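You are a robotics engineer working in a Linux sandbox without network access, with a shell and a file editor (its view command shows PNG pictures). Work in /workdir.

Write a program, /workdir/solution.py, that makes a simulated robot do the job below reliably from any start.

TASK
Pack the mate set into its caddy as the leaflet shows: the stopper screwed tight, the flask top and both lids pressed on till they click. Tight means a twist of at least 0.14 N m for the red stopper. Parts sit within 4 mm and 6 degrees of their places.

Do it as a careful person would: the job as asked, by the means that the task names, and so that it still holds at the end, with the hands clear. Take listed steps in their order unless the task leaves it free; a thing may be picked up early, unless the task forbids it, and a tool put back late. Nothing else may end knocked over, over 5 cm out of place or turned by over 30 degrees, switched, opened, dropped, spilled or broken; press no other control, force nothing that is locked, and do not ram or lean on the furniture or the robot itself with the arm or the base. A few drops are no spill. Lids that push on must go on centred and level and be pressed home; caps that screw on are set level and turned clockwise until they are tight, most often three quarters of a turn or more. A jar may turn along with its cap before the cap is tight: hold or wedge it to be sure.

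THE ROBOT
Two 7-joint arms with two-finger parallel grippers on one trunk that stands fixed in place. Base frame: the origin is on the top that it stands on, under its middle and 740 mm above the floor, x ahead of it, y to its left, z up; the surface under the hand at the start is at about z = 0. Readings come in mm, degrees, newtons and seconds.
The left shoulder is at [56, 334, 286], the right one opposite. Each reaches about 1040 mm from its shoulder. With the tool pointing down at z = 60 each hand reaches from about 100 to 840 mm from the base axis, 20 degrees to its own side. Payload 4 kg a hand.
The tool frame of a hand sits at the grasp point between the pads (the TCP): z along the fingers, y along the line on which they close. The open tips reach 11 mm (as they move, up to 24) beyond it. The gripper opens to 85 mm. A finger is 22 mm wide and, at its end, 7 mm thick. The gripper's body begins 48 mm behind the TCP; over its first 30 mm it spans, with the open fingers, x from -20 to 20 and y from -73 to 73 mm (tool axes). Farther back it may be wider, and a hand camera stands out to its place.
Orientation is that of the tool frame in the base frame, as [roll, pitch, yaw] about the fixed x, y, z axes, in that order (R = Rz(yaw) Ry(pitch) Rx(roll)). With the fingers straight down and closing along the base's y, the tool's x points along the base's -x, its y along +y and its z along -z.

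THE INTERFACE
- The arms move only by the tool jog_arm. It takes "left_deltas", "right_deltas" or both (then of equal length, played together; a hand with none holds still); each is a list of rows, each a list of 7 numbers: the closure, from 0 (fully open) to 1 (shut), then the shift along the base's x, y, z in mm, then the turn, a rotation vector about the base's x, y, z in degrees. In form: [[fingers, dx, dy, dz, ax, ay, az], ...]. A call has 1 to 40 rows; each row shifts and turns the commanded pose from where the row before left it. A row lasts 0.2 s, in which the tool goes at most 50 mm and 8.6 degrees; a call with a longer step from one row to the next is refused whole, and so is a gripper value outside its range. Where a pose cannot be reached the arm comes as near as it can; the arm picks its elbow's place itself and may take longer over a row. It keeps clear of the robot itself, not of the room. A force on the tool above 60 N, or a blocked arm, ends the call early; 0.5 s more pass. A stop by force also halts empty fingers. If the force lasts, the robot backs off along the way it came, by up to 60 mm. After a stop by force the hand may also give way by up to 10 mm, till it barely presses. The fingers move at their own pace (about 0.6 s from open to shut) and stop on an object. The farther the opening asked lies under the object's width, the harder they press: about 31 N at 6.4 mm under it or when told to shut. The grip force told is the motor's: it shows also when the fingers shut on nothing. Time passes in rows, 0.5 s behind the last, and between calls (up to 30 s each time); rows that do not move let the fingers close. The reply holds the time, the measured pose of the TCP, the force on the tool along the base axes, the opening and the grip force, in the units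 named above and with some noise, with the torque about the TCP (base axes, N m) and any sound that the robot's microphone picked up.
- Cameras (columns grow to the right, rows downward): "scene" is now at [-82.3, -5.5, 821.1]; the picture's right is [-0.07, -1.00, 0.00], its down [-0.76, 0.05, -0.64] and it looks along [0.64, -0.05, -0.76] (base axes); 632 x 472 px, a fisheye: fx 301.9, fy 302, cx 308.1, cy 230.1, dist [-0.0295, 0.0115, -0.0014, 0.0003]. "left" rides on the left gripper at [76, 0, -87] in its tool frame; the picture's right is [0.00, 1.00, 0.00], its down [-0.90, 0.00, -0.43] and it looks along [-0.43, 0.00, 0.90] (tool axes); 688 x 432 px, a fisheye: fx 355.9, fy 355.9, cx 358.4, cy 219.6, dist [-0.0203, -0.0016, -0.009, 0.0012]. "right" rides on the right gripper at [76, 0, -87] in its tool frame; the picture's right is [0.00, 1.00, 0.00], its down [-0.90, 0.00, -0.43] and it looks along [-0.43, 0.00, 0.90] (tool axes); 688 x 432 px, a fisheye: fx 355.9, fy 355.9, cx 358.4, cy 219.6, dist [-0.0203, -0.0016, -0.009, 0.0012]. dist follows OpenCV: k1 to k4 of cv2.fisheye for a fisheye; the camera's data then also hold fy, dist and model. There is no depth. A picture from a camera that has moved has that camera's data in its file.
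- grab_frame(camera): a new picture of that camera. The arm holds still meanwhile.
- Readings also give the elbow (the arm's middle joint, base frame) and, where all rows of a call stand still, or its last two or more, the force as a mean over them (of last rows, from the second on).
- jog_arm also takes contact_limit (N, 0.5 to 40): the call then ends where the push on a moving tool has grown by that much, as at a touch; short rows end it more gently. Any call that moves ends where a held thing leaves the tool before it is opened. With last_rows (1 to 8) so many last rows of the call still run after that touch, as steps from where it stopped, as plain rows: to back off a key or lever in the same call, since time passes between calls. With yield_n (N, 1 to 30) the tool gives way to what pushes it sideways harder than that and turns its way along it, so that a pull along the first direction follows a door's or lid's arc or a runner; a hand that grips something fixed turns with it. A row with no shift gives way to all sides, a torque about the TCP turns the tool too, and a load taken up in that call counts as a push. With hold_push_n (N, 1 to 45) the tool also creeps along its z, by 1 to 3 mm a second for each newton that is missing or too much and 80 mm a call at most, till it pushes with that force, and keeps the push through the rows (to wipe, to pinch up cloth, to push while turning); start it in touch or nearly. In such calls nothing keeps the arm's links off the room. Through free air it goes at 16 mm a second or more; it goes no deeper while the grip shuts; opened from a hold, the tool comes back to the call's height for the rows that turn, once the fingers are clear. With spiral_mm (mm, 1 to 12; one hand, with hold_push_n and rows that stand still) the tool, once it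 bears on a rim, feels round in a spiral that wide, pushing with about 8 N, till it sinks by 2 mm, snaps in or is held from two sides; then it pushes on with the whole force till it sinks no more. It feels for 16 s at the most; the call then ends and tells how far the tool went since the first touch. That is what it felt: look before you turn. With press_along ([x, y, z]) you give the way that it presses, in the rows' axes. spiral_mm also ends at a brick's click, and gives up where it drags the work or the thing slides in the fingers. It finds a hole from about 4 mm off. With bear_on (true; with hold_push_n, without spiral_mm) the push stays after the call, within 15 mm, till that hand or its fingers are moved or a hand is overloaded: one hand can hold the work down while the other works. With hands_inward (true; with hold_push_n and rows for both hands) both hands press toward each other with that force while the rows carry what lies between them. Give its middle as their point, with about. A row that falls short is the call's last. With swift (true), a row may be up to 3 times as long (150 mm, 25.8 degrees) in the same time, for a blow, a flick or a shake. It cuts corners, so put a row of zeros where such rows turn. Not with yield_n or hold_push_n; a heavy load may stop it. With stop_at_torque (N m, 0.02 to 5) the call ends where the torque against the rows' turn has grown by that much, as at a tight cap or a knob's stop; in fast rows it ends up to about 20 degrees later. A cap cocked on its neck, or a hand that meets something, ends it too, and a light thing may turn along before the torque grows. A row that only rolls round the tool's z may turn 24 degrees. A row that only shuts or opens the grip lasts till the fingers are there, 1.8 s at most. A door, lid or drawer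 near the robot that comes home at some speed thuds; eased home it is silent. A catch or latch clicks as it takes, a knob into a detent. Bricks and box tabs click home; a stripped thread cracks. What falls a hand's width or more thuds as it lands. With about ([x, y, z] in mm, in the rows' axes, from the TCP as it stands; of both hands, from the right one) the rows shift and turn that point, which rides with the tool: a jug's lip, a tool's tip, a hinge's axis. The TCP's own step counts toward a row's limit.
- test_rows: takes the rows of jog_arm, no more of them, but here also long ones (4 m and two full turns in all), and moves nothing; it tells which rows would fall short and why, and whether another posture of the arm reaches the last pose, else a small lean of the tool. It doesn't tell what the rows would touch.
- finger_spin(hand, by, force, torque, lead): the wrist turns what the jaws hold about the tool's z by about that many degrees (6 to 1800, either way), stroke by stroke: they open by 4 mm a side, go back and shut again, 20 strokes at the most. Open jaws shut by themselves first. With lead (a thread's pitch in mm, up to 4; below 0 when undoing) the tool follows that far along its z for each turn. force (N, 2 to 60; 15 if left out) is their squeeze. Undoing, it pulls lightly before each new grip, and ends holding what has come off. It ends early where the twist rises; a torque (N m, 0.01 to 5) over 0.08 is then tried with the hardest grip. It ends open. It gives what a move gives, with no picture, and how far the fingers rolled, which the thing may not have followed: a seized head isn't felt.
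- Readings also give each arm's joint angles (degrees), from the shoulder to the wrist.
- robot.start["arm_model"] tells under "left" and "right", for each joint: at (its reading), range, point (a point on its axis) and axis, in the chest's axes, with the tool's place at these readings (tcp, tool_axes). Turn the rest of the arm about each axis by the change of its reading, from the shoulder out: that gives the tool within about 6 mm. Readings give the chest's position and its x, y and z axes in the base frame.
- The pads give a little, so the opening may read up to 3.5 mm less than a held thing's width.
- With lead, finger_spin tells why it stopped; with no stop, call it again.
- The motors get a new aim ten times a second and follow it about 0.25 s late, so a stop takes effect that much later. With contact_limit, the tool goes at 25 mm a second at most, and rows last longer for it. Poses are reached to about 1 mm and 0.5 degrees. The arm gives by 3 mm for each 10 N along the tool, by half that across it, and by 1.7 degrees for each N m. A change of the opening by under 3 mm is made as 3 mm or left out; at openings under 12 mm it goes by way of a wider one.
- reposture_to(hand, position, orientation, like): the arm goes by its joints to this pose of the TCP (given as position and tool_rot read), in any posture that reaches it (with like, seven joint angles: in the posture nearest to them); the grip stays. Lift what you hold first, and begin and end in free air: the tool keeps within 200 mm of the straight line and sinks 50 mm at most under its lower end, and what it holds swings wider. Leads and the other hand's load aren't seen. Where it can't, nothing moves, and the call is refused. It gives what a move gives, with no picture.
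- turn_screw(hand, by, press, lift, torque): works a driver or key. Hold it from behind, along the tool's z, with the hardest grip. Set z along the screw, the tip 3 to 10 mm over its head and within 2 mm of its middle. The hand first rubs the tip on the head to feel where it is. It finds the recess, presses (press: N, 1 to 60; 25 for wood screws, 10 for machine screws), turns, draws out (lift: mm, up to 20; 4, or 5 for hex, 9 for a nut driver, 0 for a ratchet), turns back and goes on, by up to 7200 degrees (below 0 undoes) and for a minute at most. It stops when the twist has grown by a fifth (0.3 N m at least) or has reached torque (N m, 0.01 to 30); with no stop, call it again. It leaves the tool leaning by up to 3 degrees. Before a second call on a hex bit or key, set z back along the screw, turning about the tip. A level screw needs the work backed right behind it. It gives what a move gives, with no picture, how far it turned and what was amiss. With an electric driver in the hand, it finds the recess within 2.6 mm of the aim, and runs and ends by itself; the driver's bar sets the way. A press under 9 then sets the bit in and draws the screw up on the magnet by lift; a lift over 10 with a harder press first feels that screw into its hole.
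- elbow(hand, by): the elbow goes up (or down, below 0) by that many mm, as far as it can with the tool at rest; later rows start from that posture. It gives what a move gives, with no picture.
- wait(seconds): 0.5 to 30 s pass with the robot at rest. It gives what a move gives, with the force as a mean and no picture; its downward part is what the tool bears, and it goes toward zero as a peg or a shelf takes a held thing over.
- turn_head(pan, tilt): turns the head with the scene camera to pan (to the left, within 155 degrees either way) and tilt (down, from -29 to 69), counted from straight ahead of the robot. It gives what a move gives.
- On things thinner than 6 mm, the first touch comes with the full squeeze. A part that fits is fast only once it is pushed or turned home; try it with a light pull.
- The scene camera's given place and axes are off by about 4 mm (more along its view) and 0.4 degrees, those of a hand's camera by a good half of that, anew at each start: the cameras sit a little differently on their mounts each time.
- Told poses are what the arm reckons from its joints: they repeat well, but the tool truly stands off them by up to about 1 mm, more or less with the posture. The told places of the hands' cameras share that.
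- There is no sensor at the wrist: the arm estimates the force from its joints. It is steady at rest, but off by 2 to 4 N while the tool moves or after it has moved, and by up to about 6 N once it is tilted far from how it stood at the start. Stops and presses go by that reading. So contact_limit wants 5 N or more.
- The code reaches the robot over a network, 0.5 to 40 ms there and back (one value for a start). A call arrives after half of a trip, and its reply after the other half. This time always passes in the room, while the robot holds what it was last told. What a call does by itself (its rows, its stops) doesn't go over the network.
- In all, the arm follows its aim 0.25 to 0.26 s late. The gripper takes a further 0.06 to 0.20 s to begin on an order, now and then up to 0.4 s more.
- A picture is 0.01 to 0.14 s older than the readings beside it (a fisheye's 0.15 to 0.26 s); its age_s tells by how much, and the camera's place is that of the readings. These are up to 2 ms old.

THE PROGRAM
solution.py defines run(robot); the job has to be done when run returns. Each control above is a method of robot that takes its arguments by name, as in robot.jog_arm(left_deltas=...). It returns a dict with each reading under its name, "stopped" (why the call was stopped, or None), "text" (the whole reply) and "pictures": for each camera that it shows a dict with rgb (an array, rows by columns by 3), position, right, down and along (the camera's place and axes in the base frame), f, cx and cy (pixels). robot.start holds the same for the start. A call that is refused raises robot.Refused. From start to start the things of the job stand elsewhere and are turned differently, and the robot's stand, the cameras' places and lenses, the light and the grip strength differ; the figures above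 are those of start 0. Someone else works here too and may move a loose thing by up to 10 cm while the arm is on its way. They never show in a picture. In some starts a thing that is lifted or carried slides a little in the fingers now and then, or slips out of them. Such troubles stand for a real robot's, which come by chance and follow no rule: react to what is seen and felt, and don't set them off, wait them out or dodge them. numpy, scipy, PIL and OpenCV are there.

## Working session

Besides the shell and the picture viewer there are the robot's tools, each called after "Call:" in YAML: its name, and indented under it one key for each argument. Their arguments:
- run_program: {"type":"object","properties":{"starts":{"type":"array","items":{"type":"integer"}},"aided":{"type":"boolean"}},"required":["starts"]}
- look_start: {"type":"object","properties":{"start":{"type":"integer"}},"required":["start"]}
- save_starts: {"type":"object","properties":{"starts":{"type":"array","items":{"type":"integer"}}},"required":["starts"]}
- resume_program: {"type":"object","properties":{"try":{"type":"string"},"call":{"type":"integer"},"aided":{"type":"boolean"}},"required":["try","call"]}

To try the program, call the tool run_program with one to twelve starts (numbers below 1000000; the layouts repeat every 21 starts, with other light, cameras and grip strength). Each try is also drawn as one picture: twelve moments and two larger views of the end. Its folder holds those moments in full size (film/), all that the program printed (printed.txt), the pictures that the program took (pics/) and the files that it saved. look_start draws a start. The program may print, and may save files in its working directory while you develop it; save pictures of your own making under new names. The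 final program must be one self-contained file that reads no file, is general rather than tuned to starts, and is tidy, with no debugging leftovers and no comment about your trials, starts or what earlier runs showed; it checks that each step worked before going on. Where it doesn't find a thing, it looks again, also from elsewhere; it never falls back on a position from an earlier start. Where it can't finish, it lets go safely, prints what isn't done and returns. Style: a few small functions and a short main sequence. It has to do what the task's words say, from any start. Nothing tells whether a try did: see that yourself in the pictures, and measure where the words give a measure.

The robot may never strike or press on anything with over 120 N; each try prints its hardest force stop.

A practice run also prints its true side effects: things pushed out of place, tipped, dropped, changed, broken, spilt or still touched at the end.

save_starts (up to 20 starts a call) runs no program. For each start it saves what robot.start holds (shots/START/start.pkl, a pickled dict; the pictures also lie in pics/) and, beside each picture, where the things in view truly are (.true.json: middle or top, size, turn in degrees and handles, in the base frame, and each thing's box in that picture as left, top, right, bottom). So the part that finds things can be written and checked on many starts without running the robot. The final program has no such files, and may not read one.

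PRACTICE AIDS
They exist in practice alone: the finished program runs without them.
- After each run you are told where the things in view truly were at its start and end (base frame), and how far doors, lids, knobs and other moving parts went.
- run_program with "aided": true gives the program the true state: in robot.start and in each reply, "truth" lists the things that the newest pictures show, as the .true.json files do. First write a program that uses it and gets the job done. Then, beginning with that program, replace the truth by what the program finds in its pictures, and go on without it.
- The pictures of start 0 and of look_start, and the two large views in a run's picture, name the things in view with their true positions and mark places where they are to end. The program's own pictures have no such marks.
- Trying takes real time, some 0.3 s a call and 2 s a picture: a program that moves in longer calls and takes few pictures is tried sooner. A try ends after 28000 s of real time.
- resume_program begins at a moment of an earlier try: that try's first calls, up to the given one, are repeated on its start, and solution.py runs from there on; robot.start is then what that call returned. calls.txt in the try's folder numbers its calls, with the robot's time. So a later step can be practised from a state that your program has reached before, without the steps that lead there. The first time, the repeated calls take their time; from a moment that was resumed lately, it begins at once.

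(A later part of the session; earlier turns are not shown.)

```bash
cd /workdir && cat src/a_geom.py src/b_arm.py src/c_motion.py
```

```text
import cv2
import numpy as np
from scipy.spatial.transform import Rotation

UP = np.array([0.0, 0.0, 1.0])


# ---------------------------------------------------------------- geometry (mm, degrees, 4 x 4 poses)

def norm(v):
    return np.linalg.norm(v, axis=-1)


def unit(v):
    return v / np.maximum(norm(v), 1e-9)[..., None]


def angle(a, b):
    return np.degrees(np.arccos(np.clip((unit(a) * unit(b)).sum(-1), -1, 1)))


def pose(position=(0, 0, 0), axes=np.eye(3)):
    position = np.asarray(position, float)
    out = np.zeros(np.broadcast_shapes(position.shape[:-1], axes.shape[:-2]) + (4, 4))
    out[..., :3, :3], out[..., :3, 3], out[..., 3, 3] = axes, position, 1
    return out


def turn(axis, degrees):
    """Poses that turn about the x, y or z axis (0, 1, 2)."""
    a, i, j = np.radians(degrees), (axis + 1) % 3, (axis + 2) % 3
    out = np.zeros(np.shape(a) + (4, 4)) + np.eye(4)
    out[..., i, i] = out[..., j, j] = np.cos(a)
    out[..., j, i], out[..., i, j] = np.sin(a), -np.sin(a)
    return out


def upright(position, axis=UP):
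    """The pose at a position whose z lies along an axis, by the shortest turn."""
    axis = unit(np.asarray(axis, float))
    heading = np.degrees(np.arctan2(axis[..., 1], axis[..., 0]))
    return pose(position) @ turn(2, heading) @ turn(1, angle(axis, UP)) @ turn(2, -heading)


def apply(poses, points):
    return np.asarray(points, float) @ np.swapaxes(poses[..., :3, :3], -1, -2) + poses[..., None, :3, 3]


def shifted(poses, by):
    return pose(by) @ poses


def grid(*ranges):
    return [a.ravel() for a in np.meshgrid(*ranges, indexing="ij")]


class Solid:
    """A box (three half sizes) or a cylinder (radius, half height) around a pose."""

    def __init__(self, place, half, margin=0.0):
        self.place, self.half, self.margin = place, np.array(half, float), margin

    def distance(self, points):
        local = np.abs((points - self.place[:3, 3]) @ self.place[:3, :3])
        sides = [local[..., 0], local[..., 1]] if len(self.half) == 3 else [np.hypot(local[..., 0], local[..., 1])]
        gaps = [side - half for side, half in zip(sides + [local[..., 2]], self.half)]
        outside = np.sqrt(sum(np.maximum(gap, 0) ** 2 for gap in gaps))
        return outside + np.minimum(np.maximum.reduce(gaps), 0) - self.margin


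def rod(a, b, radius, margin=0.0):
    a, b = np.asarray(a, float), np.asarray(b, float)
    return Solid(upright((a + b) / 2, b - a), (radius, norm(b - a) / 2), margin)


def clearance(centres, radii, solids):
    """The least gap between each set of balls and the solids or the table."""
    least = (centres[..., 2] - radii).min(-1)
    for solid in solids:
        least = np.minimum(least, (solid.distance(centres) - radii).min(-1))
    return least


# ---------------------------------------------------------------- the arm's shape and reach

OPEN = 85.0
CAMERA = pose((76, 0, -87), np.array([[0, 1, 0], [-0.9026, 0, -0.4305], [-0.4305, 0, 0.9026]]).T)
TWISTS = np.array([0.0, -25, 25, -50, 50, -80, 80])


def tip_reach(width):
    """How far the finger tips stand beyond the TCP at an opening."""
    return np.sqrt(57.15 ** 2 - (width / 2 - 5) ** 2) - 32.1


def hand_balls(width):
    """Balls (x, y, z, radius in the tool frame) that fill the gripper and its camera."""
    y, z = width / 2, tip_reach(width)
    knuckle = np.array([55 + 8 * min(1, width / 40), -63 - width * 0.28])
    half = [(x, y + 3.5, z - back, 3.5) for x in (-8, 0, 8) for back in (3, 10, 18, 26, 34)]
    half += [(x, y + 8, z - back, 5) for x in (-3, 3) for back in (11, 20, 30)]
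    half += [(x, y + out, z - back, 8) for x in (-7, 7) for out, back in ((8, 44), (23, 50))]
    half += [(x, *(knuckle * t + (1 - t) * np.array([y + 24, z - 50])), 9) for x in (-6, 6) for t in (0.35, 0.7, 1)]
    half += [(x, 8 + y / 2, -60, 11) for x in (-9, 9)] + [(0, 24, -82, 21), (0, 45, -82, 14)]
    half += [(-44, 9, -94, 15), (-44, 9, -112, 15), (80, 8, -100, 19), (62, 30, -152, 20)]
    middle = [(x, 0, -60, 12) for x in (-8, 8)] + [(0, 0, -118, 38), (0, 0, -145, 42), (50, 0, -113, 12), (62, 0, -152, 20)]
    return np.array(half + [(x, -y, z, r) for x, y, z, r in half] + middle)


def wrap(degrees):
    return (degrees + 180) % 360 - 180


class Linkage:
    """An arm whose joints, when all read zero, turn about z, y, z, y, z, y and z."""

    def __init__(self, start, side):
        model, chest = start["arm_model"][side], pose(start["chest position"], np.array(start["chest axes"]).T)
        self.low, self.high = np.array(model["range"]).T
        points, axes, back = [], [], chest
        for point, axis, reading in zip(model["point"], unit(np.array(model["axis"])), model["at"]):
            points.append(apply(back, [point])[0])
            axes.append(back[:3, :3] @ axis)
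            undo = Rotation.from_rotvec(-reading * axis, degrees=True).as_matrix()
            back = back @ pose(point, undo) @ pose(-np.array(point))
        tool = back @ pose(model["tcp"], np.array(model["tool_axes"]).T)
        self.signs = np.sign(np.sum(axes, 1))
        self.shoulder = np.r_[points[0][:2], points[1][2]]
        self.links = np.diff([self.shoulder, points[2], points[3], points[5]], axis=0)
        self.tool = pose(tool[:3, 3] - points[5], np.round(tool[:3, :3]))

    def frames(self, joints):
        """The elbow's and the wrist's place and the tool's pose."""
        a = np.moveaxis(joints * self.signs, -1, 0)
        upper = pose(self.shoulder) @ turn(2, a[0]) @ turn(1, a[1]) @ pose(self.links[0]) @ turn(2, a[2])
        elbow = upper @ pose(self.links[1])
        wrist = elbow @ turn(1, a[3]) @ pose(self.links[2])
        return elbow[..., :3, 3], wrist[..., :3, 3], wrist @ turn(2, a[4]) @ turn(1, a[5]) @ turn(2, a[6]) @ self.tool

    def solve(self, tools, twist, bend):
        """Joint angles for tool poses, given joint 3 and the sign of joint 6; NaN where there are none."""
        hand = tools @ np.linalg.inv(self.tool)
        goal, (first, second, third) = hand[..., :3, 3] - self.shoulder, self.links
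        roll = turn(2, twist * self.signs[2])
        upper = first @ roll[..., :3, :3] + second
        with np.errstate(invalid="ignore"):
            span = (norm(goal) ** 2 - norm(upper) ** 2 - third @ third) / 2 - upper[..., 1] * third[1]
            a4 = np.degrees(np.arctan2(upper[..., 0], upper[..., 2])
                            + np.arccos(span / third[2] / norm(upper[..., ::2])))
            arm = pose(first) @ roll @ pose(second) @ turn(1, a4) @ pose(third)
            tip = arm[..., :3, 3]
            a2 = np.degrees(np.arctan2(-tip[..., 0], tip[..., 2]) + np.arccos(goal[..., 2] / norm(tip[..., ::2])))
        arm = turn(1, a2) @ arm
        a1 = np.degrees(np.arctan2(goal[..., 1], goal[..., 0]) - np.arctan2(arm[..., 1, 3], arm[..., 0, 3]))
        rest = np.swapaxes((turn(2, a1) @ arm)[..., :3, :3], -1, -2) @ hand[..., :3, :3]
        a5 = np.degrees(np.arctan2(bend * rest[..., 1, 2], bend * rest[..., 0, 2]))
        a6 = bend * np.degrees(np.arccos(np.clip(rest[..., 2, 2], -1, 1)))
        a7 = np.degrees(np.arctan2(bend * rest[..., 2, 1], -bend * rest[..., 2, 0]))
        return wrap(np.stack(np.broadcast_arrays(a1, a2, twist * self.signs[2], a4, a5, a6, a7), -1) * self.signs)

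    def slack(self, joints):
        """Degrees left to the nearest joint limit; below zero where a posture can't be had."""
        return np.nan_to_num(np.minimum(joints - self.low, self.high - joints).min(-1), nan=-1.0)

    def limb_balls(self, joints):
        elbow, wrist, tool = self.frames(joints)
        flange = tool[..., :3, 3] - 185 * tool[..., :3, 2]
        spans = [(self.shoulder, elbow, 8), (elbow, wrist, 7), (wrist, flange, 4)]
        centres = [a + (b - a) * step / n for a, b, n in spans for step in range(1, n + 1)]
        radii = np.array([54] * 6 + [62, 68, 58] + [48] * 4 + [50, 56, 52, 46, 44, 44], float)
        return np.stack(centres, -2), radii, tool


# ---------------------------------------------------------------- moving an arm

DOWN = turn(1, 180)
POLE = [rod((0, 0, 0), (0, 0, 130), 50), rod((-15, 0, 100), (-40, 0, 760), 40), rod((-70, 0, 740), (-70, 0, 880), 80)]
LIMB_MARGIN, TRAVEL_MARGIN = 12.0, 18.0


class Setback(Exception):
    """A step didn't work, and may be tried afresh."""


class Arm(Linkage):
    def __init__(self, cell, side):
        super().__init__(cell.robot.start, side)
        self.cell, self.side = cell, side
        self.closure, self.load, self.grip = 0.0, None, None

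    def read(self, what):
        return np.array(self.cell.reply[f"{self.side}_{what}"], float)

    @property
    def joints(self):
        return self.read("joint angles")

    @property
    def at(self):
        return pose(self.read("position"), Rotation.from_euler("xyz", self.read("tool_rot"), degrees=True).as_matrix())

    @property
    def other(self):
        return next(arm for arm in self.cell.arms if arm is not self)

    def solids(self):
        elbow, wrist, tool = self.frames(self.joints)
        return [rod(self.shoulder * (1, 1, 0), self.shoulder, 5, 55), rod(self.shoulder, elbow, 5, 70),
                rod(elbow, wrist, 5, 60), rod(wrist, apply(tool, [(0, 0, -120)])[0], 5, 50),
                Solid(tool @ pose((0, 0, -45)), (22, 73, 65), 10), Solid(tool @ pose((60, 0, -105)), (38, 52, 22), 10)]

    def limb_room(self, joints):
        centres, radii, _ = self.limb_balls(joints)
        room = clearance(centres, radii, self.cell.tall_solids() + POLE + self.other.solids())
        own_base = clearance(centres[..., 12:, :], radii[12:], self.solids()[:1])
        return np.minimum(np.minimum(room, own_base) - LIMB_MARGIN, (centres[..., 0] + 260).min(-1))

    def hand_room(self, tools, balls, solids):
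        centres = apply(tools, balls[:, :3])
        robot = clearance(centres + UP * 0, balls[:, 3], POLE + self.other.solids() + self.solids()[:1])
        return np.minimum(robot, clearance(centres, balls[:, 3], solids))

    def room(self, joints):
        balls = hand_balls(self.read("width"))
        if self.load:
            balls = np.r_[balls, self.load.balls(self.grip)]
        return np.minimum(self.limb_room(joints), self.hand_room(self.frames(joints)[2], balls, self.cell.solids()))

    def postures(self, paths):
        """For each path of tool poses, the handiest posture at each of its poses, and a cost (inf: none)."""
        twists, bends = grid(TWISTS, (1, -1))
        joints = self.solve(paths[:, None], twists[:, None], bends[:, None])
        slack = self.slack(joints).min(-1)
        smooth = np.abs(np.diff(joints, axis=-2, prepend=joints[..., :1, :])).max((-1, -2)) < 35
        usable = (slack > 8) & smooth & (np.abs(joints[..., 5]).min(-1) > 8)
        room = np.full(slack.shape, -1.0)
        room[usable] = self.limb_room(joints[usable]).min(-1)
        effort = np.abs(joints[..., 0, :] - self.joints) @ (1, 1, 1, 1, 0.6, 0.6, 0.25)
        cost = (effort / 200 + np.abs(twists) / 100 + np.maximum(0, 25 - slack) / 12
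                + np.maximum(0, 40 - room) / 25 + np.maximum(0, 25 - np.abs(joints[..., 5]).min(-1)) / 12)
        cost = np.where(room > 0, cost, np.inf)
        best = np.arange(len(paths)), cost.argmin(1)
        return joints[best], cost[best]

    def route(self, goal):
        """Postures that lead to the goal through free air, raising the arm no more than it takes."""
        here, dice = self.joints, np.random.default_rng(0)
        margin = min(TRAVEL_MARGIN, self.room(np.array([here, goal])).min() - 1.5)
        for attempt in range(80):
            lift = np.array([0, -1, 0, 0, 0, 0.8 * np.sign(here[5]), 0]) * (0, 5, 10, 16, 24, 32, 42, 55)[attempt % 8]
            vias = np.array([here, goal]) + lift + dice.normal(0, 4 * (attempt // 8), (2, 7))
            way = [here, *np.clip(vias, self.low + 4, self.high - 4), goal] if attempt else [here, goal]
            if all(self.room(np.linspace(a, b, 3 + int(np.abs(b - a).sum() / 2))).min() >= margin
                   for a, b in zip(way, way[1:])):
                return way
        return None

    def travel(self, goal, tool=None):
        """Goes to a posture by the joints; False if there is no way."""
        way = self.route(goal)
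        if way is None:
            return False
        stops = [q for a, b in zip(way, way[1:])
                 for q in np.linspace(a, b, 2 + int(np.abs((b - a) * (1, 1, 1, 1, .7, .7, .3)).max() / 40))[1:]]
        for stop in stops:
            target = tool if stop is stops[-1] and tool is not None else self.frames(stop)[2]
            try:
                self.do("reposture_to", hand=self.side, position=target[:3, 3].tolist(), like=stop.tolist(),
                        orientation=Rotation.from_matrix(target[:3, :3]).as_euler("xyz", degrees=True).tolist())
            except self.cell.robot.Refused as refusal:
                print("DBG refused", refusal, stop.round())
                return False
        return True

    def do(self, control, **arguments):
        self.cell.reply = getattr(self.cell.robot, control)(**arguments)
        return self.cell.reply

    def jog(self, rows, **options):
        rows = [[self.closure, *map(float, row)] for row in rows]
        return self.do("jog_arm", **{f"{self.side}_deltas": rows}, **options)

    def slide(self, goal, step=20.0, **options):
        """Moves the tool straight to a pose."""
        here = self.at
        shift = goal[:3, 3] - here[:3, 3]
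        spin = Rotation.from_matrix(goal[:3, :3] @ here[:3, :3].T).as_rotvec(degrees=True)
        count = int(min(38, 1 + max(norm(shift) / step, norm(spin) / 5)))
        return self.jog([np.r_[shift, spin] / count] * count + [np.zeros(6)] * 2, **options)

    def fingers(self, width):
        self.closure = float(np.clip(1 - width / OPEN, 0, 1))
        return self.jog([np.zeros(6)] * 3)
```

```bash
cd /workdir && cat src/d_parts.py src/e_vision.py; cat dev1.py; cat util.py
```

```text
# ---------------------------------------------------------------- the things

def circle(radius, spacing=2.5):
    """Points on a circle round the z axis, and their tangents."""
    a = np.linspace(0, 2 * np.pi, max(8, int(2 * np.pi * radius / spacing)), endpoint=False)
    return radius * np.c_[np.cos(a), np.sin(a), 0 * a], np.c_[-np.sin(a), np.cos(a), 0 * a]


def polygon(corners, spacing=2.5):
    """Points along a closed polygon, and their tangents."""
    corners = np.array(corners, float)
    sides = [np.linspace(a, b, int(norm(b - a) / spacing))[1:-1] for a, b in zip(corners, np.roll(corners, -1, 0))]
    return np.vstack(sides), np.vstack([np.gradient(side, axis=0) for side in sides]) / spacing


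class Part:
    """A round part: its outline as (radius, height) from the foot up, and the circles that show on it."""

    def __init__(self, name, profile, rings):
        self.name, self.profile = name, np.array(profile, float)
        self.radius, self.height = self.profile.max(0)
        self.rings = rings
        self.place = None

    def radius_at(self, z):
        return np.interp(z, self.profile[:, 1], self.profile[:, 0], left=0, right=0)

    @property
    def middle(self):
        return apply(self.place, [UP * self.height / 2])[0]

    def solids(self, place=None):
        place = self.place if place is None else place
        radii, heights = self.profile.T
        wide = radii > 0.86 * self.radius
        spans = [(self.radius, heights[wide].min(), heights[wide].max()), (radii[~wide].max(initial=0), 0, self.height)]
        return [Solid(place @ pose(UP * (low + high) / 2), (r, (high - low) / 2)) for r, low, high in spans if r]

    def balls(self, place):
        heights = np.linspace(2, self.height - 2, 2 + int(self.height / 16))
        rims = [circle(max(r - 2, 0.1), 12)[0] + UP * z for z, r in zip(heights, self.radius_at(heights))]
        return np.c_[apply(place, np.vstack(rims)), np.full(sum(map(len, rims)), 2.0)]

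    def outline(self, eye):
        """The edge points that an eye sees, with their tangents; all in the part's own frame."""
        pieces = [(circle(r)[0] + UP * z, circle(r)[1]) for r, z in self.rings]
        for (r0, z0), (r1, z1) in zip(self.profile, self.profile[1:]):
            if z1 - z0 > 4:
                z = np.arange(z0 + 1.2, z1 - 1, 2.0)
                r, slope = self.radius_at(z), (r1 - r0) / (z1 - z0)
                cosine = (r + slope * (eye[2] - z)) / max(norm(eye[:2]), 1e-6)
                z, r, cosine = (v[np.abs(cosine) < 1] for v in (z, r, cosine))
                for side in (-1, 1):
                    a = np.arctan2(eye[1], eye[0]) + side * np.arccos(cosine)
                    out = np.c_[np.cos(a), np.sin(a), 0 * a]
                    pieces.append((out * r[:, None] + UP * z[:, None], unit(out * slope + UP)))
        points, tangents = (np.vstack(column) for column in zip(*pieces))
        rays = points[:, None] + unit(eye - points)[:, None] * (1.5 * 1.3 ** np.arange(18))[:, None]
        hidden = (norm(rays[..., :2]) < self.radius_at(rays[..., 2]) - 0.3).any(1)
        return points[~hidden], tangents[~hidden]


def make_parts():
    return [
        Part("flask", [(29, 0), (29, 140), (25, 140.1), (25, 147), (19, 149), (19, 165)],
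             [(29, 0), (29, 140), (25, 140.1), (19, 165), (14.5, 165)]),
        Part("stopper", [(14, 0), (14, 12), (17.8, 12.1), (17.8, 29)], [(14, 0), (17.8, 12.1), (17.5, 29)]),
        Part("flask top", [(29, 0), (29, 50), (26, 53)], [(29, 0), (29, 50), (26, 53)]),
        Part("green tin", [(26, 0), (26, 88), (23.5, 88.1), (23.5, 100)], [(26, 0), (26, 88), (23.5, 100)]),
        Part("white tin", [(22, 0), (22, 73), (19.5, 73.1), (19.5, 85)], [(22, 0), (22, 73), (19.5, 85)]),
        Part("green lid", [(27, 0), (27, 14), (7, 14.1), (8, 21), (8, 28)], [(27, 0), (27, 14), (7, 14.1), (7.5, 28)]),
        Part("white lid", [(23, 0), (23, 14), (7, 14.1), (8, 21), (8, 28)], [(23, 0), (23, 14), (7, 14.1), (7.5, 28)]),
        Part("gourd", [(20, 0), (28, 8), (32, 17), (33.5, 28), (32, 44), (26.5, 62), (26.5, 78)],
             [(20, 0), (26.5, 62), (26.5, 78), (22, 78)]),
        Part("straw", [(6, 0), (6, 32), (3.5, 35), (3.5, 114), (5.7, 116), (5.7, 133), (3.5, 135), (3.5, 168)],
             [(3.5, 168), (5.7, 116), (5.7, 133)]),
        Part("brush", [(4.5, 0), (4.5, 50), (1.5, 50.1), (1.5, 110), (6, 114), (6, 150)], [(4.5, 50), (6, 114), (5.5, 150)]),
    ]


class Caddy:
    HALF = np.array([148.0, 55.0, 23.0])
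    POCKETS = {"flask": (-108, 8, 29.9), "green tin": (-36, 12, 26.9), "white tin": (30, 16, 22.8),
               "gourd": (102, 6, 34.2), "straw": (-2, -38, 6.8), "brush": (58, -38, 5.3)}
    name, height = "caddy", 46.0

    def __init__(self):
        self.place = None

    def solids(self):
        return [Solid(self.place @ pose(UP * self.HALF[2]), self.HALF)]

    def outline(self, eye):
        pieces = [polygon(self.HALF * [(-1, -1, 0), (1, -1, 0), (1, 1, 0), (-1, 1, 0)], 4)]
        pieces += [(circle(r)[0] + (x, y, 0), circle(r)[1]) for x, y, r in self.POCKETS.values()]
        points, tangents = (np.vstack(column) for column in zip(*pieces))
        return points + UP * self.height, tangents


# ---------------------------------------------------------------- measuring by edges

class View:
    """A fisheye picture, the pose it was taken from and the balls (camera frame) that block its sight."""

    def __init__(self, picture, place, blockers=np.zeros((0, 4))):
        self.place, self.blockers = place, blockers
        self.rgb = picture["rgb"]
        self.focal, self.centre = np.array([picture["f"], picture["fy"]]), np.array([picture["cx"], picture["cy"]])
        self.bend = np.r_[picture["dist"][::-1], 1]
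        lab = cv2.cvtColor(self.rgb.astype(np.float32) / 255, cv2.COLOR_RGB2Lab)
        self.lab = cv2.GaussianBlur(lab, (0, 0), 0.7)
        self.grain = max(0.35, np.percentile(norm(np.diff(self.lab[::3, 100:-100], axis=1)), 35))

    def local(self, points):
        return (points - self.place[:3, 3]) @ self.place[:3, :3]

    def pixels(self, local):
        off = np.maximum(np.hypot(local[..., 0], local[..., 1]), 1e-6)
        theta = np.arctan2(off, local[..., 2])
        return self.centre + self.focal * local[..., :2] * (theta * np.polyval(self.bend, theta ** 2) / off)[..., None]

    def project(self, points):
        return self.pixels(self.local(points))

    def sees(self, points, solids=()):
        local = self.local(points)
        pixels, size = self.pixels(local), np.array(self.rgb.shape[1::-1])
        seen = (pixels > 4).all(-1) & (pixels < size - 5).all(-1) & (local[..., 2] > 0.56 * norm(local))
        along = np.minimum(unit(local) @ self.blockers[:, :3].T, norm(local)[..., None])
        seen &= (norm(self.blockers[:, :3]) ** 2 - along ** 2 > (self.blockers[:, 3] + 2.5) ** 2).all(-1)
        rays = points[..., None, :] + unit(self.place[:3, 3] - points)[..., None, :] * np.arange(2.0, 300, 9)[:, None]
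        for solid in solids:
            seen &= solid.distance(rays).min(-1) > 1.5
        return seen

    def sample(self, image, pixels):
        flat = pixels.reshape(len(pixels), -1, 2).astype(np.float32)
        found = cv2.remap(image, flat, None, cv2.INTER_LINEAR, borderMode=cv2.BORDER_REPLICATE)
        return found.reshape(pixels.shape[:-1] + image.shape[2:])

    def edges_across(self, pixels, normals, reach):
        """The offsets along each normal at which there is an edge, and how sure each is (0 to 1)."""
        steps = np.arange(-reach - 1, reach + 1.1, 0.5)
        lines = pixels[:, None, None] + normals[:, None, None] * steps[:, None, None]
        lines = lines + (normals[:, ::-1] * (1, -1))[:, None, None] * np.array([-1.3, 0, 1.3])[:, None]
        colours = self.sample(self.lab, lines).mean(2)
        slope = norm(colours[:, 2:] - colours[:, :-2]) / self.grain
        before, at, after = slope[:, :-2], slope[:, 1:-1], slope[:, 2:]
        peak = (at >= before) & (at > after)
        offsets = steps[2:-2] + 0.25 * np.where(peak, (before - after) / np.minimum(before - 2 * at + after, -1e-6), 0)
        strong = np.maximum(at - 1.2, 0)
        return offsets, peak * strong / (strong + 2.5)


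def nudge(amounts):
    """The pose for a small shift (mm) and turn (degrees)."""
    return pose(amounts[..., :3], Rotation.from_rotvec(amounts[..., 3:], degrees=True).as_matrix())


def fit(thing, place, views, give, solids=(), frame=None, mount_give=0.0, blurs=(6, 4, 2.5, 1.5, 1.0, 0.7)):
    """Moves a thing's outline onto the edges in the views.

    give: how far it may shift and turn along the axes of frame (else the base's, at its middle);
    mount_give: the same for the camera. Gives the pose, the camera's correction and the share of the outline met.
    """
    frame = pose(apply(place, [UP * thing.height / 2])[0]) if frame is None else frame
    scale, inner = np.r_[give, np.zeros(6) + mount_give], np.linalg.inv(frame) @ place
    state, probes = np.zeros(12), np.r_[np.zeros((1, 12)), np.eye(12) * 0.01]
    for blur in blurs:
        for _ in range(2):
            amounts = (state + probes) * scale
            places, mounts = frame @ nudge(amounts[:, :6]) @ inner, nudge(amounts[:, 6:])
            rows, misses, weights, met = [np.eye(12)], [-state], [np.ones(12)], []
            for view in views:
                to_camera = np.linalg.inv(view.place @ mounts) @ places
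                points, tangents = thing.outline(np.linalg.inv(to_camera[0])[:3, 3])
                seen = view.sees(apply(places[0], points), solids)
                if seen.sum() < 8:
                    continue
                pixels = view.pixels(apply(to_camera, points[seen]))
                along = view.pixels(apply(to_camera[0], (points + tangents)[seen])) - pixels[0]
                normals, length = unit(along[:, ::-1] * (1, -1)), np.minimum(norm(along), 1.0)
                offsets, sure = view.edges_across(pixels[0], normals, int(2.5 * blur + 1))
                pull = sure * np.exp(-0.5 * (offsets / blur) ** 2)
                pick = np.arange(len(pull)), pull.argmax(1)
                rows.append(((pixels[1:] - pixels[0]) * normals).sum(-1).T / 0.01)
                misses.append(offsets[pick])
                weights.append(pull[pick] * length / (2 * blur) ** 2)
                met.append((np.sum(np.minimum(2 * pull[pick], 1) * length), length.sum()))
            rows, misses, weights = np.vstack(rows), np.concatenate(misses), np.concatenate(weights)
            state += np.linalg.solve(rows.T * weights @ rows, rows.T @ (weights * misses))
    hits, total = np.sum(met + [(0, 10)], 0)
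    return frame @ nudge(state[:6] * scale[:6]) @ inner, nudge(state[6:] * scale[6:]), hits / total

import pickle
np.set_printoptions(precision=2,suppress=True,linewidth=200)
NAMES={'flask':'blue flask','stopper':'red stopper','flask top':'flask top','green tin':'green yerba tin','white tin':'white sugar tin','green lid':'green tin lid','white lid':'white tin lid','gourd':'small gourd','straw':'metal straw','brush':'straw brush','caddy':'mate caddy'}
class Cell:
    def __init__(s,robot):
        s.robot=robot; s.reply=robot.start; s.arms=[Arm(s,'left'),Arm(s,'right')]
        s.T={t['name']:t for t in pickle.loads(TRUTH)}; s.T.update({t['name']:t for t in robot.start.get('truth',[])}); s.shots=[]
        s.parts={p.name:p for p in make_parts()}; s.caddy=Caddy()
        for p in s.parts.values(): p.place=pose(np.array(s.T[NAMES[p.name]]['centre'])-UP*p.height/2)
        t=s.T['mate caddy']; s.caddy.place=pose([*t['centre'][:2],0])@turn(2,t['yaw'])
        s.fixed=[Solid(pose([165,-20,133])@turn(2,88),(210,96,133))]
        for a in s.arms: a.mount=CAMERA@MOUNT[a.side]
    def solids(s,*wo): 
        wo=list(wo)+[a.load for a in s.arms]
        return s.fixed+[x for t in [s.caddy,*s.parts.values()] if t not in wo for x in t.solids()]
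    def tall_solids(s): return s.fixed
    def view(s,arm,tag=''):
        arm.do('wait',seconds=.5)
        r=s.robot.grab_frame(camera=arm.side); p=r['pictures'][arm.side]
        s.T.update({t['name']:t for t in r.get('truth',[])})
        s.shots.append(dict(tag=tag,cam=arm.side,pic=p,truth=dict(s.T),reply={k:v for k,v in s.reply.items() if k not in('pictures','truth')}))
        R=Rotation.from_matrix(np.c_[p['right'],p['down'],p['along']]).as_matrix()
        tool=pose(arm.read('position'),R@CAMERA[:3,:3].T)
        b=hand_balls(arm.read('width')); b=b[b[:,0]<30]
        v=View(p,tool@arm.mount,np.c_[apply(np.linalg.inv(arm.mount),b[:,:3]),b[:,3]]); v.tool=tool
        return v
    def goto(s,arm,tools,extra=0):
        q,c=arm.postures(tools[:,None]); c=c+extra
        ok=np.isfinite(c); c[ok]+=np.where(arm.room(q[ok,0])<8,np.inf,0)
        for i in np.argsort(c)[:4]:
            if np.isfinite(c[i]) and arm.travel(q[i,0],tools[i]): return True
        print('NO GOTO'); return False
    def park(s,arm):
        sg=np.sign(arm.shoulder[1])
        return s.goto(arm,pose([330,sg*520,440])@turn(2,np.arange(0,360,30))@DOWN)
    def measure(s,arm,p):
        V=[]
        for lean in (0,30):
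            az,dd=grid(np.arange(0,360,30.),[0,30,60])
            tools=pose(p.middle)@turn(2,az)@turn(1,-lean)@DOWN@pose(np.c_[0*dd,0*dd,-60-p.height/2-dd])
            if s.goto(arm,tools,dd/30): V.append(s.view(arm,p.name))
        p.place,_,sc=fit(p,p.place,V,(5,5,5,10,10,10),s.solids(p))
        print('measured',p.name,p.middle,p.place[:3,2],sc,s.T[NAMES[p.name]]['centre'])
    def say(s,arm,tag=''):
        r=s.reply; sd=arm.side
        print(tag,'t',r['clock'],'p',r[sd+'_position'],'F',r[sd+'_wrist_force'],'Tq',r[sd+'_torque'],'w',r[sd+'_width'],'g',r[sd+'_grasp_force'],'stop',r['stopped'],
          {k:v for k,v in r.items() if not k.startswith(('left_','right_','chest','head')) and k not in('text','pictures','truth','clock','stopped')})
    def pick(s,arm,p,h,depth,lift=50,yaw=None):
        w=2*p.radius_at(h); az=np.arange(0,360,15.)
        G=pose(UP*h)@turn(2,az)@DOWN@pose(-UP*(tip_reach(w)-depth)); tools=p.place@G
        paths=np.stack([tools@pose(-UP*70),tools,shifted(tools,UP*lift)],1)
        q,c=arm.postures(paths); room=arm.hand_room(paths,hand_balls(min(85,w+18)),s.solids(p)).min(1)
        c=c+np.maximum(0,12-room)/3+(0 if yaw is None else angle(tools[:,:3,0],np.array(yaw,float))/30); i=c.argmin(); print('pick',p.name,az[i],c[i],room[i])
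        arm.fingers(min(85,w+18)); arm.travel(q[i,0],paths[i,0]); arm.slide(paths[i,1],12); s.say(arm,'at grasp'); print('err',arm.at[:3,3]-paths[i,1][:3,3])
        arm.fingers(0); s.say(arm,'closed')
        arm.load=p; arm.grip=np.linalg.inv(arm.at)@p.place; print(arm.grip[:3,3],arm.grip[:3,2])
        arm.slide(shifted(arm.at,UP*lift),12); s.say(arm,'lifted'); s.inhand(arm)
    def inhand(s,arm,v=None):
        v=v or s.view(arm,'held '+arm.load.name); p=arm.load
        P,_,sc=fit(p,v.tool@arm.grip,[v],(3,1,3,1,5,1),frame=v.tool); arm.grip=np.linalg.inv(v.tool)@P
        print('inhand',arm.grip[:3,3],arm.grip[:3,2],sc); s.shots[-1]['grip']=arm.grip; s.shots[-1]['part']=p.name
    def hover(s,arm,host,seat,gap):
        # seat: pose of part's foot in host frame at the rim
        az=np.arange(0,360,15.); p=arm.load
        tools=host.place@seat@turn(2,az)@np.linalg.inv(arm.grip)
        paths=np.stack([shifted(tools,UP*gap),shifted(tools,-UP*(30 if host is s.caddy else 12))],1)
        q,c=arm.postures(paths); room=arm.hand_room(paths,hand_balls(arm.read('width')+14),s.solids(host)).min(1)
        c=c+np.maximum(0,15-room)/3; i=c.argmin(); print('hover',az[i],c[i],room[i])
        arm.travel(q[i,0],paths[i,0])
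        for g in (gap,8):
            if g!=gap: arm.slide(shifted(goal,UP*g),12)
            v=s.view(arm,'hover '+p.name); s.inhand(arm,v)
            host.place,_,sc=fit(host,host.place,[v],(2,2,.5,.1,.1,1),s.solids(host)+p.solids(v.tool@arm.grip)); print('host',host.place[:3,3],sc)
            goal=host.place@seat@turn(2,az[i])@np.linalg.inv(arm.grip)
        arm.slide(shifted(goal,UP*3),12); print('err',arm.at[:3,3]-goal[:3,3],arm.joints)
        return goal
    def release(s,arm,up=60):
        p=arm.load; p.place=arm.at@arm.grip; print('foot',p.place[:3,3]); arm.load=None
        arm.fingers(arm.read('width')+16); s.say(arm,'open'); arm.slide(shifted(arm.at,UP*up))
def lower(arm,d,lim=8,step=4):
    n=int(np.ceil(d/step)); arm.jog([[0,0,-d/n,0,0,0]]*n,contact_limit=lim); arm.cell.say(arm,'lower')
MOUNT={'left':nudge(np.array([.06,-1.74,1.56,-.18,-.07,.25])),'right':nudge(np.array([1.06,1.58,-1.15,.17,.28,.05]))}
TRUTH=b'\x80\x04\x95\xda\x08\x00\x00\x00\x00\x00\x00]\x94(}\x94(\x8c\x04name\x94\x8c\nmate caddy\x94\x8c\x06centre\x94]\x94(G@{@\x00\x00\x00\x00\x00G\xc0.\x00\x00\x00\x00\x00\x00G@7\x00\x00\x00\x00\x00\x00e\x8c\x04size\x94]\x94(G@r\x80\x00\x00\x00\x00\x00G@[\x80\x00\x00\x00\x00\x00G@G\x00\x00\x00\x00\x00\x00e\x8c\x03yaw\x94G@>\x00\x00\x00\x00\x00\x00\x8c\x04tilt\x94K\x00\x8c\nfoot_top_z\x94]\x94(G\x00\x00\x00\x00\x00\x00\x00\x00G@G\x00\x00\x00\x00\x00\x00eu}\x94(h\x02\x8c\nblue flask\x94h\x04]\x94(G@vP\x00\x00\x00\x00\x00G\xc0w`\x00\x00\x00\x00\x00G@V\xc0\x00\x00\x00\x00\x00eh\x06]\x94(G@M\x00\x00\x00\x00\x00\x00G@M\x00\x00\x00\x00\x00\x00G@d\xa0\x00\x00\x00\x00\x00eh\x08G\xc0``\x00\x00\x00\x00\x00h\tK\x00h\n]\x94(G@ \x00\x00\x00\x00\x00\x00G@e\xa0\x00\x00\x00\x00\x00eu}\x94(h\x02\x8c\x0fgreen yerba tin\x94h\x04]\x94(G@y\x10\x00\x00\x00\x00\x00G@m\xe0\x00\x00\x00\x00\x00G@M\x00\x00\x00\x00\x00\x00eh\x06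]\x94(G@J\x00\x00\x00\x00\x00\x00G@J\x00\x00\x00\x00\x00\x00G@Y\x00\x00\x00\x00\x00\x00eh\x08G@ \x00\x00\x00\x00\x00\x00h\tK\x00h\n]\x94(G@ \x00\x00\x00\x00\x00\x00G@[\x00\x00\x00\x00\x00\x00eu}\x94(h\x02\x8c\x0fwhite sugar tin\x94h\x04]\x94(G@y \x00\x00\x00\x00\x00G@v@\x00\x00\x00\x00\x00G@I\x80\x00\x00\x00\x00\x00eh\x06]\x94(G@F\x00\x00\x00\x00\x00\x00G@F\x00\x00\x00\x00\x00\x00G@U@\x00\x00\x00\x00\x00eh\x08G\xc0b \x00\x00\x00\x00\x00h\tK\x00h\n]\x94(G@ \x00\x00\x00\x00\x00\x00G@W@\x00\x00\x00\x00\x00eu}\x94(h\x02\x8c\x0bsmall gourd\x94h\x04]\x94(G@u0\x00\x00\x00\x00\x00G\xc0k\xe0\x00\x00\x00\x00\x00G@G\x80\x00\x00\x00\x00\x00eh\x06]\x94(G@P\xc0\x00\x00\x00\x00\x00G@P\xc0\x00\x00\x00\x00\x00G@S\x80\x00\x00\x00\x00\x00eh\x08G@S\xc0\x00\x00\x00\x00\x00h\tK\x00h\n]\x94(G@ \x00\x00\x00\x00\x00\x00G@U\x80\x00\x00\x00\x00\x00eu}\x94(h\x02\x8c\x0bmetal straw\x94h\x04]\x94(G@uP\x00\x00\x00\x00\x00G@s \x00\x00\x00\x00\x00G@W\x00\x00\x00\x00\x00\x00eh\x06]\x94(G@(\x00\x00\x00\x00\x00\x00G@(\x00\x00\x00\x00\x00\x00G@e\x00\x00\x00\x00\x00\x00eh\x08G@T\x00\x00\x00\x00\x00\x00h\tK\x00h\n]\x94(G@ \x00\x00\x00\x00\x00\x00G@f\x00\x00\x00\x00\x00\x00eu}\x94(h\x02\x8c\x0bstraw brush\x94h\x04]\x94(G@v\x10\x00\x00\x00\x00\x00G@v\xa0\x00\x00\x00\x00\x00G@T\xc0\x00\x00\x00\x00\x00eh\x06]\x94(G@(\x00\x00\x00\x00\x00\x00G@(\x00\x00\x00\x00\x00\x00G@b\xc0\x00\x00\x00\x00\x00eh\x08G@T\x00\x00\x00\x00\x00\x00h\tK\x03h\n]\x94(G@ \x00\x00\x00\x00\x00\x00G@c\xc0\x00\x00\x00\x00\x00eu}\x94(h\x02\x8c\x0bred stopper\x94h\x04]\x94(G@\x80\xf8\x00\x00\x00\x00\x00G\xc0q\x80\x00\x00\x00\x00\x00G@7\x00\x00\x00\x00\x00\x00eh\x06]\x94(G@B\x00\x00\x00\x00\x00\x00G@B\x00\x00\x00\x00\x00\x00G@=\x00\x00\x00\x00\x00\x00eh\x08G@2\x00\x00\x00\x00\x00\x00h\tK\x00h\n]\x94(G@ \x00\x00\x00\x00\x00\x00G@B\x80\x00\x00\x00\x00\x00eu}\x94(h\x02\x8c\tflask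 top\x94h\x04]\x94(G@}\x90\x00\x00\x00\x00\x00G\xc0w\xa0\x00\x00\x00\x00\x00G@A\x80\x00\x00\x00\x00\x00eh\x06]\x94(G@M\x00\x00\x00\x00\x00\x00G@M\x00\x00\x00\x00\x00\x00G@J\x80\x00\x00\x00\x00\x00eh\x08G@V\x80\x00\x00\x00\x00\x00h\tK\x00h\n]\x94(G@ \x00\x00\x00\x00\x00\x00G@N\x80\x00\x00\x00\x00\x00eu}\x94(h\x02\x8c\rgreen tin lid\x94h\x04]\x94(G@\x81\x90\x00\x00\x00\x00\x00G@y \x00\x00\x00\x00\x00G@3\x00\x00\x00\x00\x00\x00eh\x06]\x94(G@K\x00\x00\x00\x00\x00\x00G@K\x00\x00\x00\x00\x00\x00G@<\x00\x00\x00\x00\x00\x00eh\x08G@G\x00\x00\x00\x00\x00\x00h\tK\x0bh\n]\x94(G\x00\x00\x00\x00\x00\x00\x00\x00G@C\x00\x00\x00\x00\x00\x00eu}\x94(h\x02\x8c\rwhite tin lid\x94h\x04]\x94(G@\x7f \x00\x00\x00\x00\x00G@h\xc0\x00\x00\x00\x00\x00G@4\x00\x00\x00\x00\x00\x00eh\x06]\x94(G@G\x00\x00\x00\x00\x00\x00G@G\x00\x00\x00\x00\x00\x00G@<\x00\x00\x00\x00\x00\x00eh\x08G\xc0K\x00\x00\x00\x00\x00\x00h\tK\x11h\n]\x94(G\xc0\x08\x00\x00\x00\x00\x00\x00G@E\x80\x00\x00\x00\x00\x00eu}\x94(h\x02\x8c\ttin board\x94h\x04]\x94(G@z\xe0\x00\x00\x00\x00\x00G@t\x10\x00\x00\x00\x00\x00G@3\x00\x00\x00\x00\x00\x00eh\x06]\x94(G@i\x00\x00\x00\x00\x00\x00G@n\x00\x00\x00\x00\x00\x00G@C\x00\x00\x00\x00\x00\x00eh\x08G@T\x00\x00\x00\x00\x00\x00h\tK\x00h\n]\x94(G\x00\x00\x00\x00\x00\x00\x00\x00G@C\x00\x00\x00\x00\x00\x00eu}\x94(h\x02\x8c\x0bflask board\x94h\x04]\x94(G@z\xb0\x00\x00\x00\x00\x00G\xc0q\xf0\x00\x00\x00\x00\x00G@\x10\x00\x00\x00\x00\x00\x00eh\x06]\x94(G@i\x00\x00\x00\x00\x00\x00G@n\x00\x00\x00\x00\x00\x00G@ \x00\x00\x00\x00\x00\x00eh\x08G@U\x00\x00\x00\x00\x00\x00h\tK\x00h\n]\x94(G\x00\x00\x00\x00\x00\x00\x00\x00G@ \x00\x00\x00\x00\x00\x00eu}\x94(\x8c\x04name\x94\x8c\x10mate set leaflet\x94\x8c\x06centre\x94]\x94(G@d\x80\x00\x00\x00\x00\x00G@H\x00\x00\x00\x00\x00\x00G@`\xa0\x00\x00\x00\x00\x00e\x8c\x04size\x94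]\x94(G@z@\x00\x00\x00\x00\x00G@h \x00\x00\x00\x00\x00G@p\x90\x00\x00\x00\x00\x00e\x8c\x03yaw\x94G@V\xc0\x00\x00\x00\x00\x00\x8c\x04tilt\x94K\x00\x8c\nfoot_top_z\x94]\x94(G\x00\x00\x00\x00\x00\x00\x00\x00G@p\x90\x00\x00\x00\x00\x00eu}\x94(\x8c\x04name\x94\x8c\x10sky-blue t-shirt\x94\x8c\x06centre\x94]\x94(G@q\xc0\x00\x00\x00\x00\x00G\xc0\x81\xe8\x00\x00\x00\x00\x00G@@\x00\x00\x00\x00\x00\x00e\x8c\x07corners\x94]\x94(]\x94(G@t\xf0\x00\x00\x00\x00\x00G\xc0}\x80\x00\x00\x00\x00\x00G@\x10\x00\x00\x00\x00\x00\x00e]\x94(G@d\xe0\x00\x00\x00\x00\x00G\xc0\x83`\x00\x00\x00\x00\x00G@ \x00\x00\x00\x00\x00\x00e]\x94(G@n\x00\x00\x00\x00\x00\x00G\xc0\x85\x00\x00\x00\x00\x00\x00G@\x00\x00\x00\x00\x00\x00\x00e]\x94(G@x\x00\x00\x00\x00\x00\x00G\xc0\x7f`\x00\x00\x00\x00\x00G@\x10\x00\x00\x00\x00\x00\x00ee\x8c\x05top_z\x94G@[\xc0\x00\x00\x00\x00\x00\x8c\x0bown_corners\x94]\x94(]\x94(G@q\x80\x00\x00\x00\x00\x00G\xc0~\xe0\x00\x00\x00\x00\x00G?\xf0\x00\x00\x00\x00\x00\x00e]\x94(G@r\x00\x00\x00\x00\x00\x00G\xc0\x81\xb0\x00\x00\x00\x00\x00G?\xf0\x00\x00\x00\x00\x00\x00e]\x94(G@g@\x00\x00\x00\x00\x00G\xc0\x83p\x00\x00\x00\x00\x00G?\xf0\x00\x00\x00\x00\x00\x00e]\x94(G@v\x90\x00\x00\x00\x00\x00G\xc0\x800\x00\x00\x00\x00\x00G?\xf0\x00\x00\x00\x00\x00\x00ee\x8c\tlies_open\x94G?\xc9\x99\x99\x99\x99\x99\x9a\x8c\x04neck\x94]\x94(G@p`\x00\x00\x00\x00\x00G\xc0\x84\x88\x00\x00\x00\x00\x00G@\x14\x00\x00\x00\x00\x00\x00eue.'
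import pickle
exec(open('/workdir/src/a_geom.py').read()+open('/workdir/src/b_arm.py').read())
np.set_printoptions(precision=1,suppress=True,linewidth=200)
def proj(p,X):
    d=X-p['position']; x,y,z=d@p['right'],d@p['down'],d@p['along']
    r=np.maximum(np.hypot(x,y),1e-9); t=np.arctan2(r,z); k=p['dist']
    s=t*(1+t*t*(k[0]+t*t*(k[1]+t*t*(k[2]+t*t*k[3]))))/r
    return np.stack([p['cx']+p['f']*s*x,p['cy']+p['fy']*s*y],-1)
def rect(p,o,u,v,ur,vr,sc=4,gr=10,gain=1):
    U,V=np.meshgrid(np.arange(ur[0],ur[1],1/sc),np.arange(vr[1],vr[0],-1/sc))
    uv=proj(p,o+U[...,None]*u+V[...,None]*v).astype(np.float32)
    im=cv2.remap(p['rgb'],uv[...,0],uv[...,1],cv2.INTER_CUBIC)
    im=(255*(im/255.)**(1/gain)).astype(np.uint8)
    if gr:
        for a in range(int(np.ceil(ur[0]/gr))*gr,ur[1],gr):
            x=int(round((a-ur[0])*sc)); im[::4,x]=(255,255,0); cv2.putText(im,str(a),(x,10),0,.33,(255,0,255))
        for b in range(int(np.floor(vr[1]/gr))*gr,vr[0],-gr):
            y=int(round((vr[1]-b)*sc)); im[y,::4]=(255,255,0); cv2.putText(im,str(b),(0,y),0,.33,(255,0,255))
    return im
def tile(ims,cols):
    h=max(i.shape[0] for i in ims); w=max(i.shape[1] for i in ims)
    W=np.zeros((h*((len(ims)+cols-1)//cols),w*cols,3),np.uint8)
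    for k,i in enumerate(ims): W[h*(k//cols):h*(k//cols)+i.shape[0],w*(k%cols):w*(k%cols)+i.shape[1]]=i
    return W
def save(f,im): cv2.imwrite('/workdir/v/'+f+'.png',np.ascontiguousarray(im[...,::-1]))
def toolpose(r,side): return pose(r[side+'_position'],Rotation.from_euler('xyz',r[side+'_tool_rot'],degrees=True).as_matrix())
exec(open('/workdir/src/d_parts.py').read()+open('/workdir/src/e_vision.py').read())
NAMES={'flask':'blue flask','stopper':'red stopper','flask top':'flask top','green tin':'green yerba tin','white tin':'white sugar tin','green lid':'green tin lid','white lid':'white tin lid','gourd':'small gourd','straw':'metal straw','brush':'straw brush','caddy':'mate caddy'}
def mkview(s,mount=np.eye(4)):
    p=s['pic']; side=s['cam']; R=Rotation.from_matrix(np.c_[p['right'],p['down'],p['along']]).as_matrix()
    tool=pose(s['reply'][side+'_position'],R@CAMERA[:3,:3].T)
    b=hand_balls(s['reply'][side+'_width']); b=b[b[:,0]<30]; M=CAMERA@mount
    return View(p,tool@M,np.c_[apply(np.linalg.inv(M),b[:,:3]),b[:,3]])
def draw(view,thing,place,solids=(),sc=3,pad=12,size=None):
    eye=(np.linalg.inv(place)@view.place)[:3,3]; P=apply(place,thing.outline(eye)[0]); seen=view.sees(P,solids); uv=view.project(P)
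    lo=np.clip(uv.min(0)-pad,0,[660,400]).astype(int); hi=np.maximum(np.minimum(uv.max(0)+pad,view.rgb.shape[1::-1]),lo+20).astype(int)
    if size: sc=size/max(hi-lo)
    im=cv2.resize(view.rgb[lo[1]:hi[1],lo[0]:hi[0]],None,fx=sc,fy=sc,interpolation=cv2.INTER_CUBIC)
    for (u,v),ok in zip((uv-lo+.5)*sc-.5,seen): cv2.circle(im,(int(round(u)),int(round(v))),1,(255,0,255) if ok else (0,0,255),-1)
    return im
```

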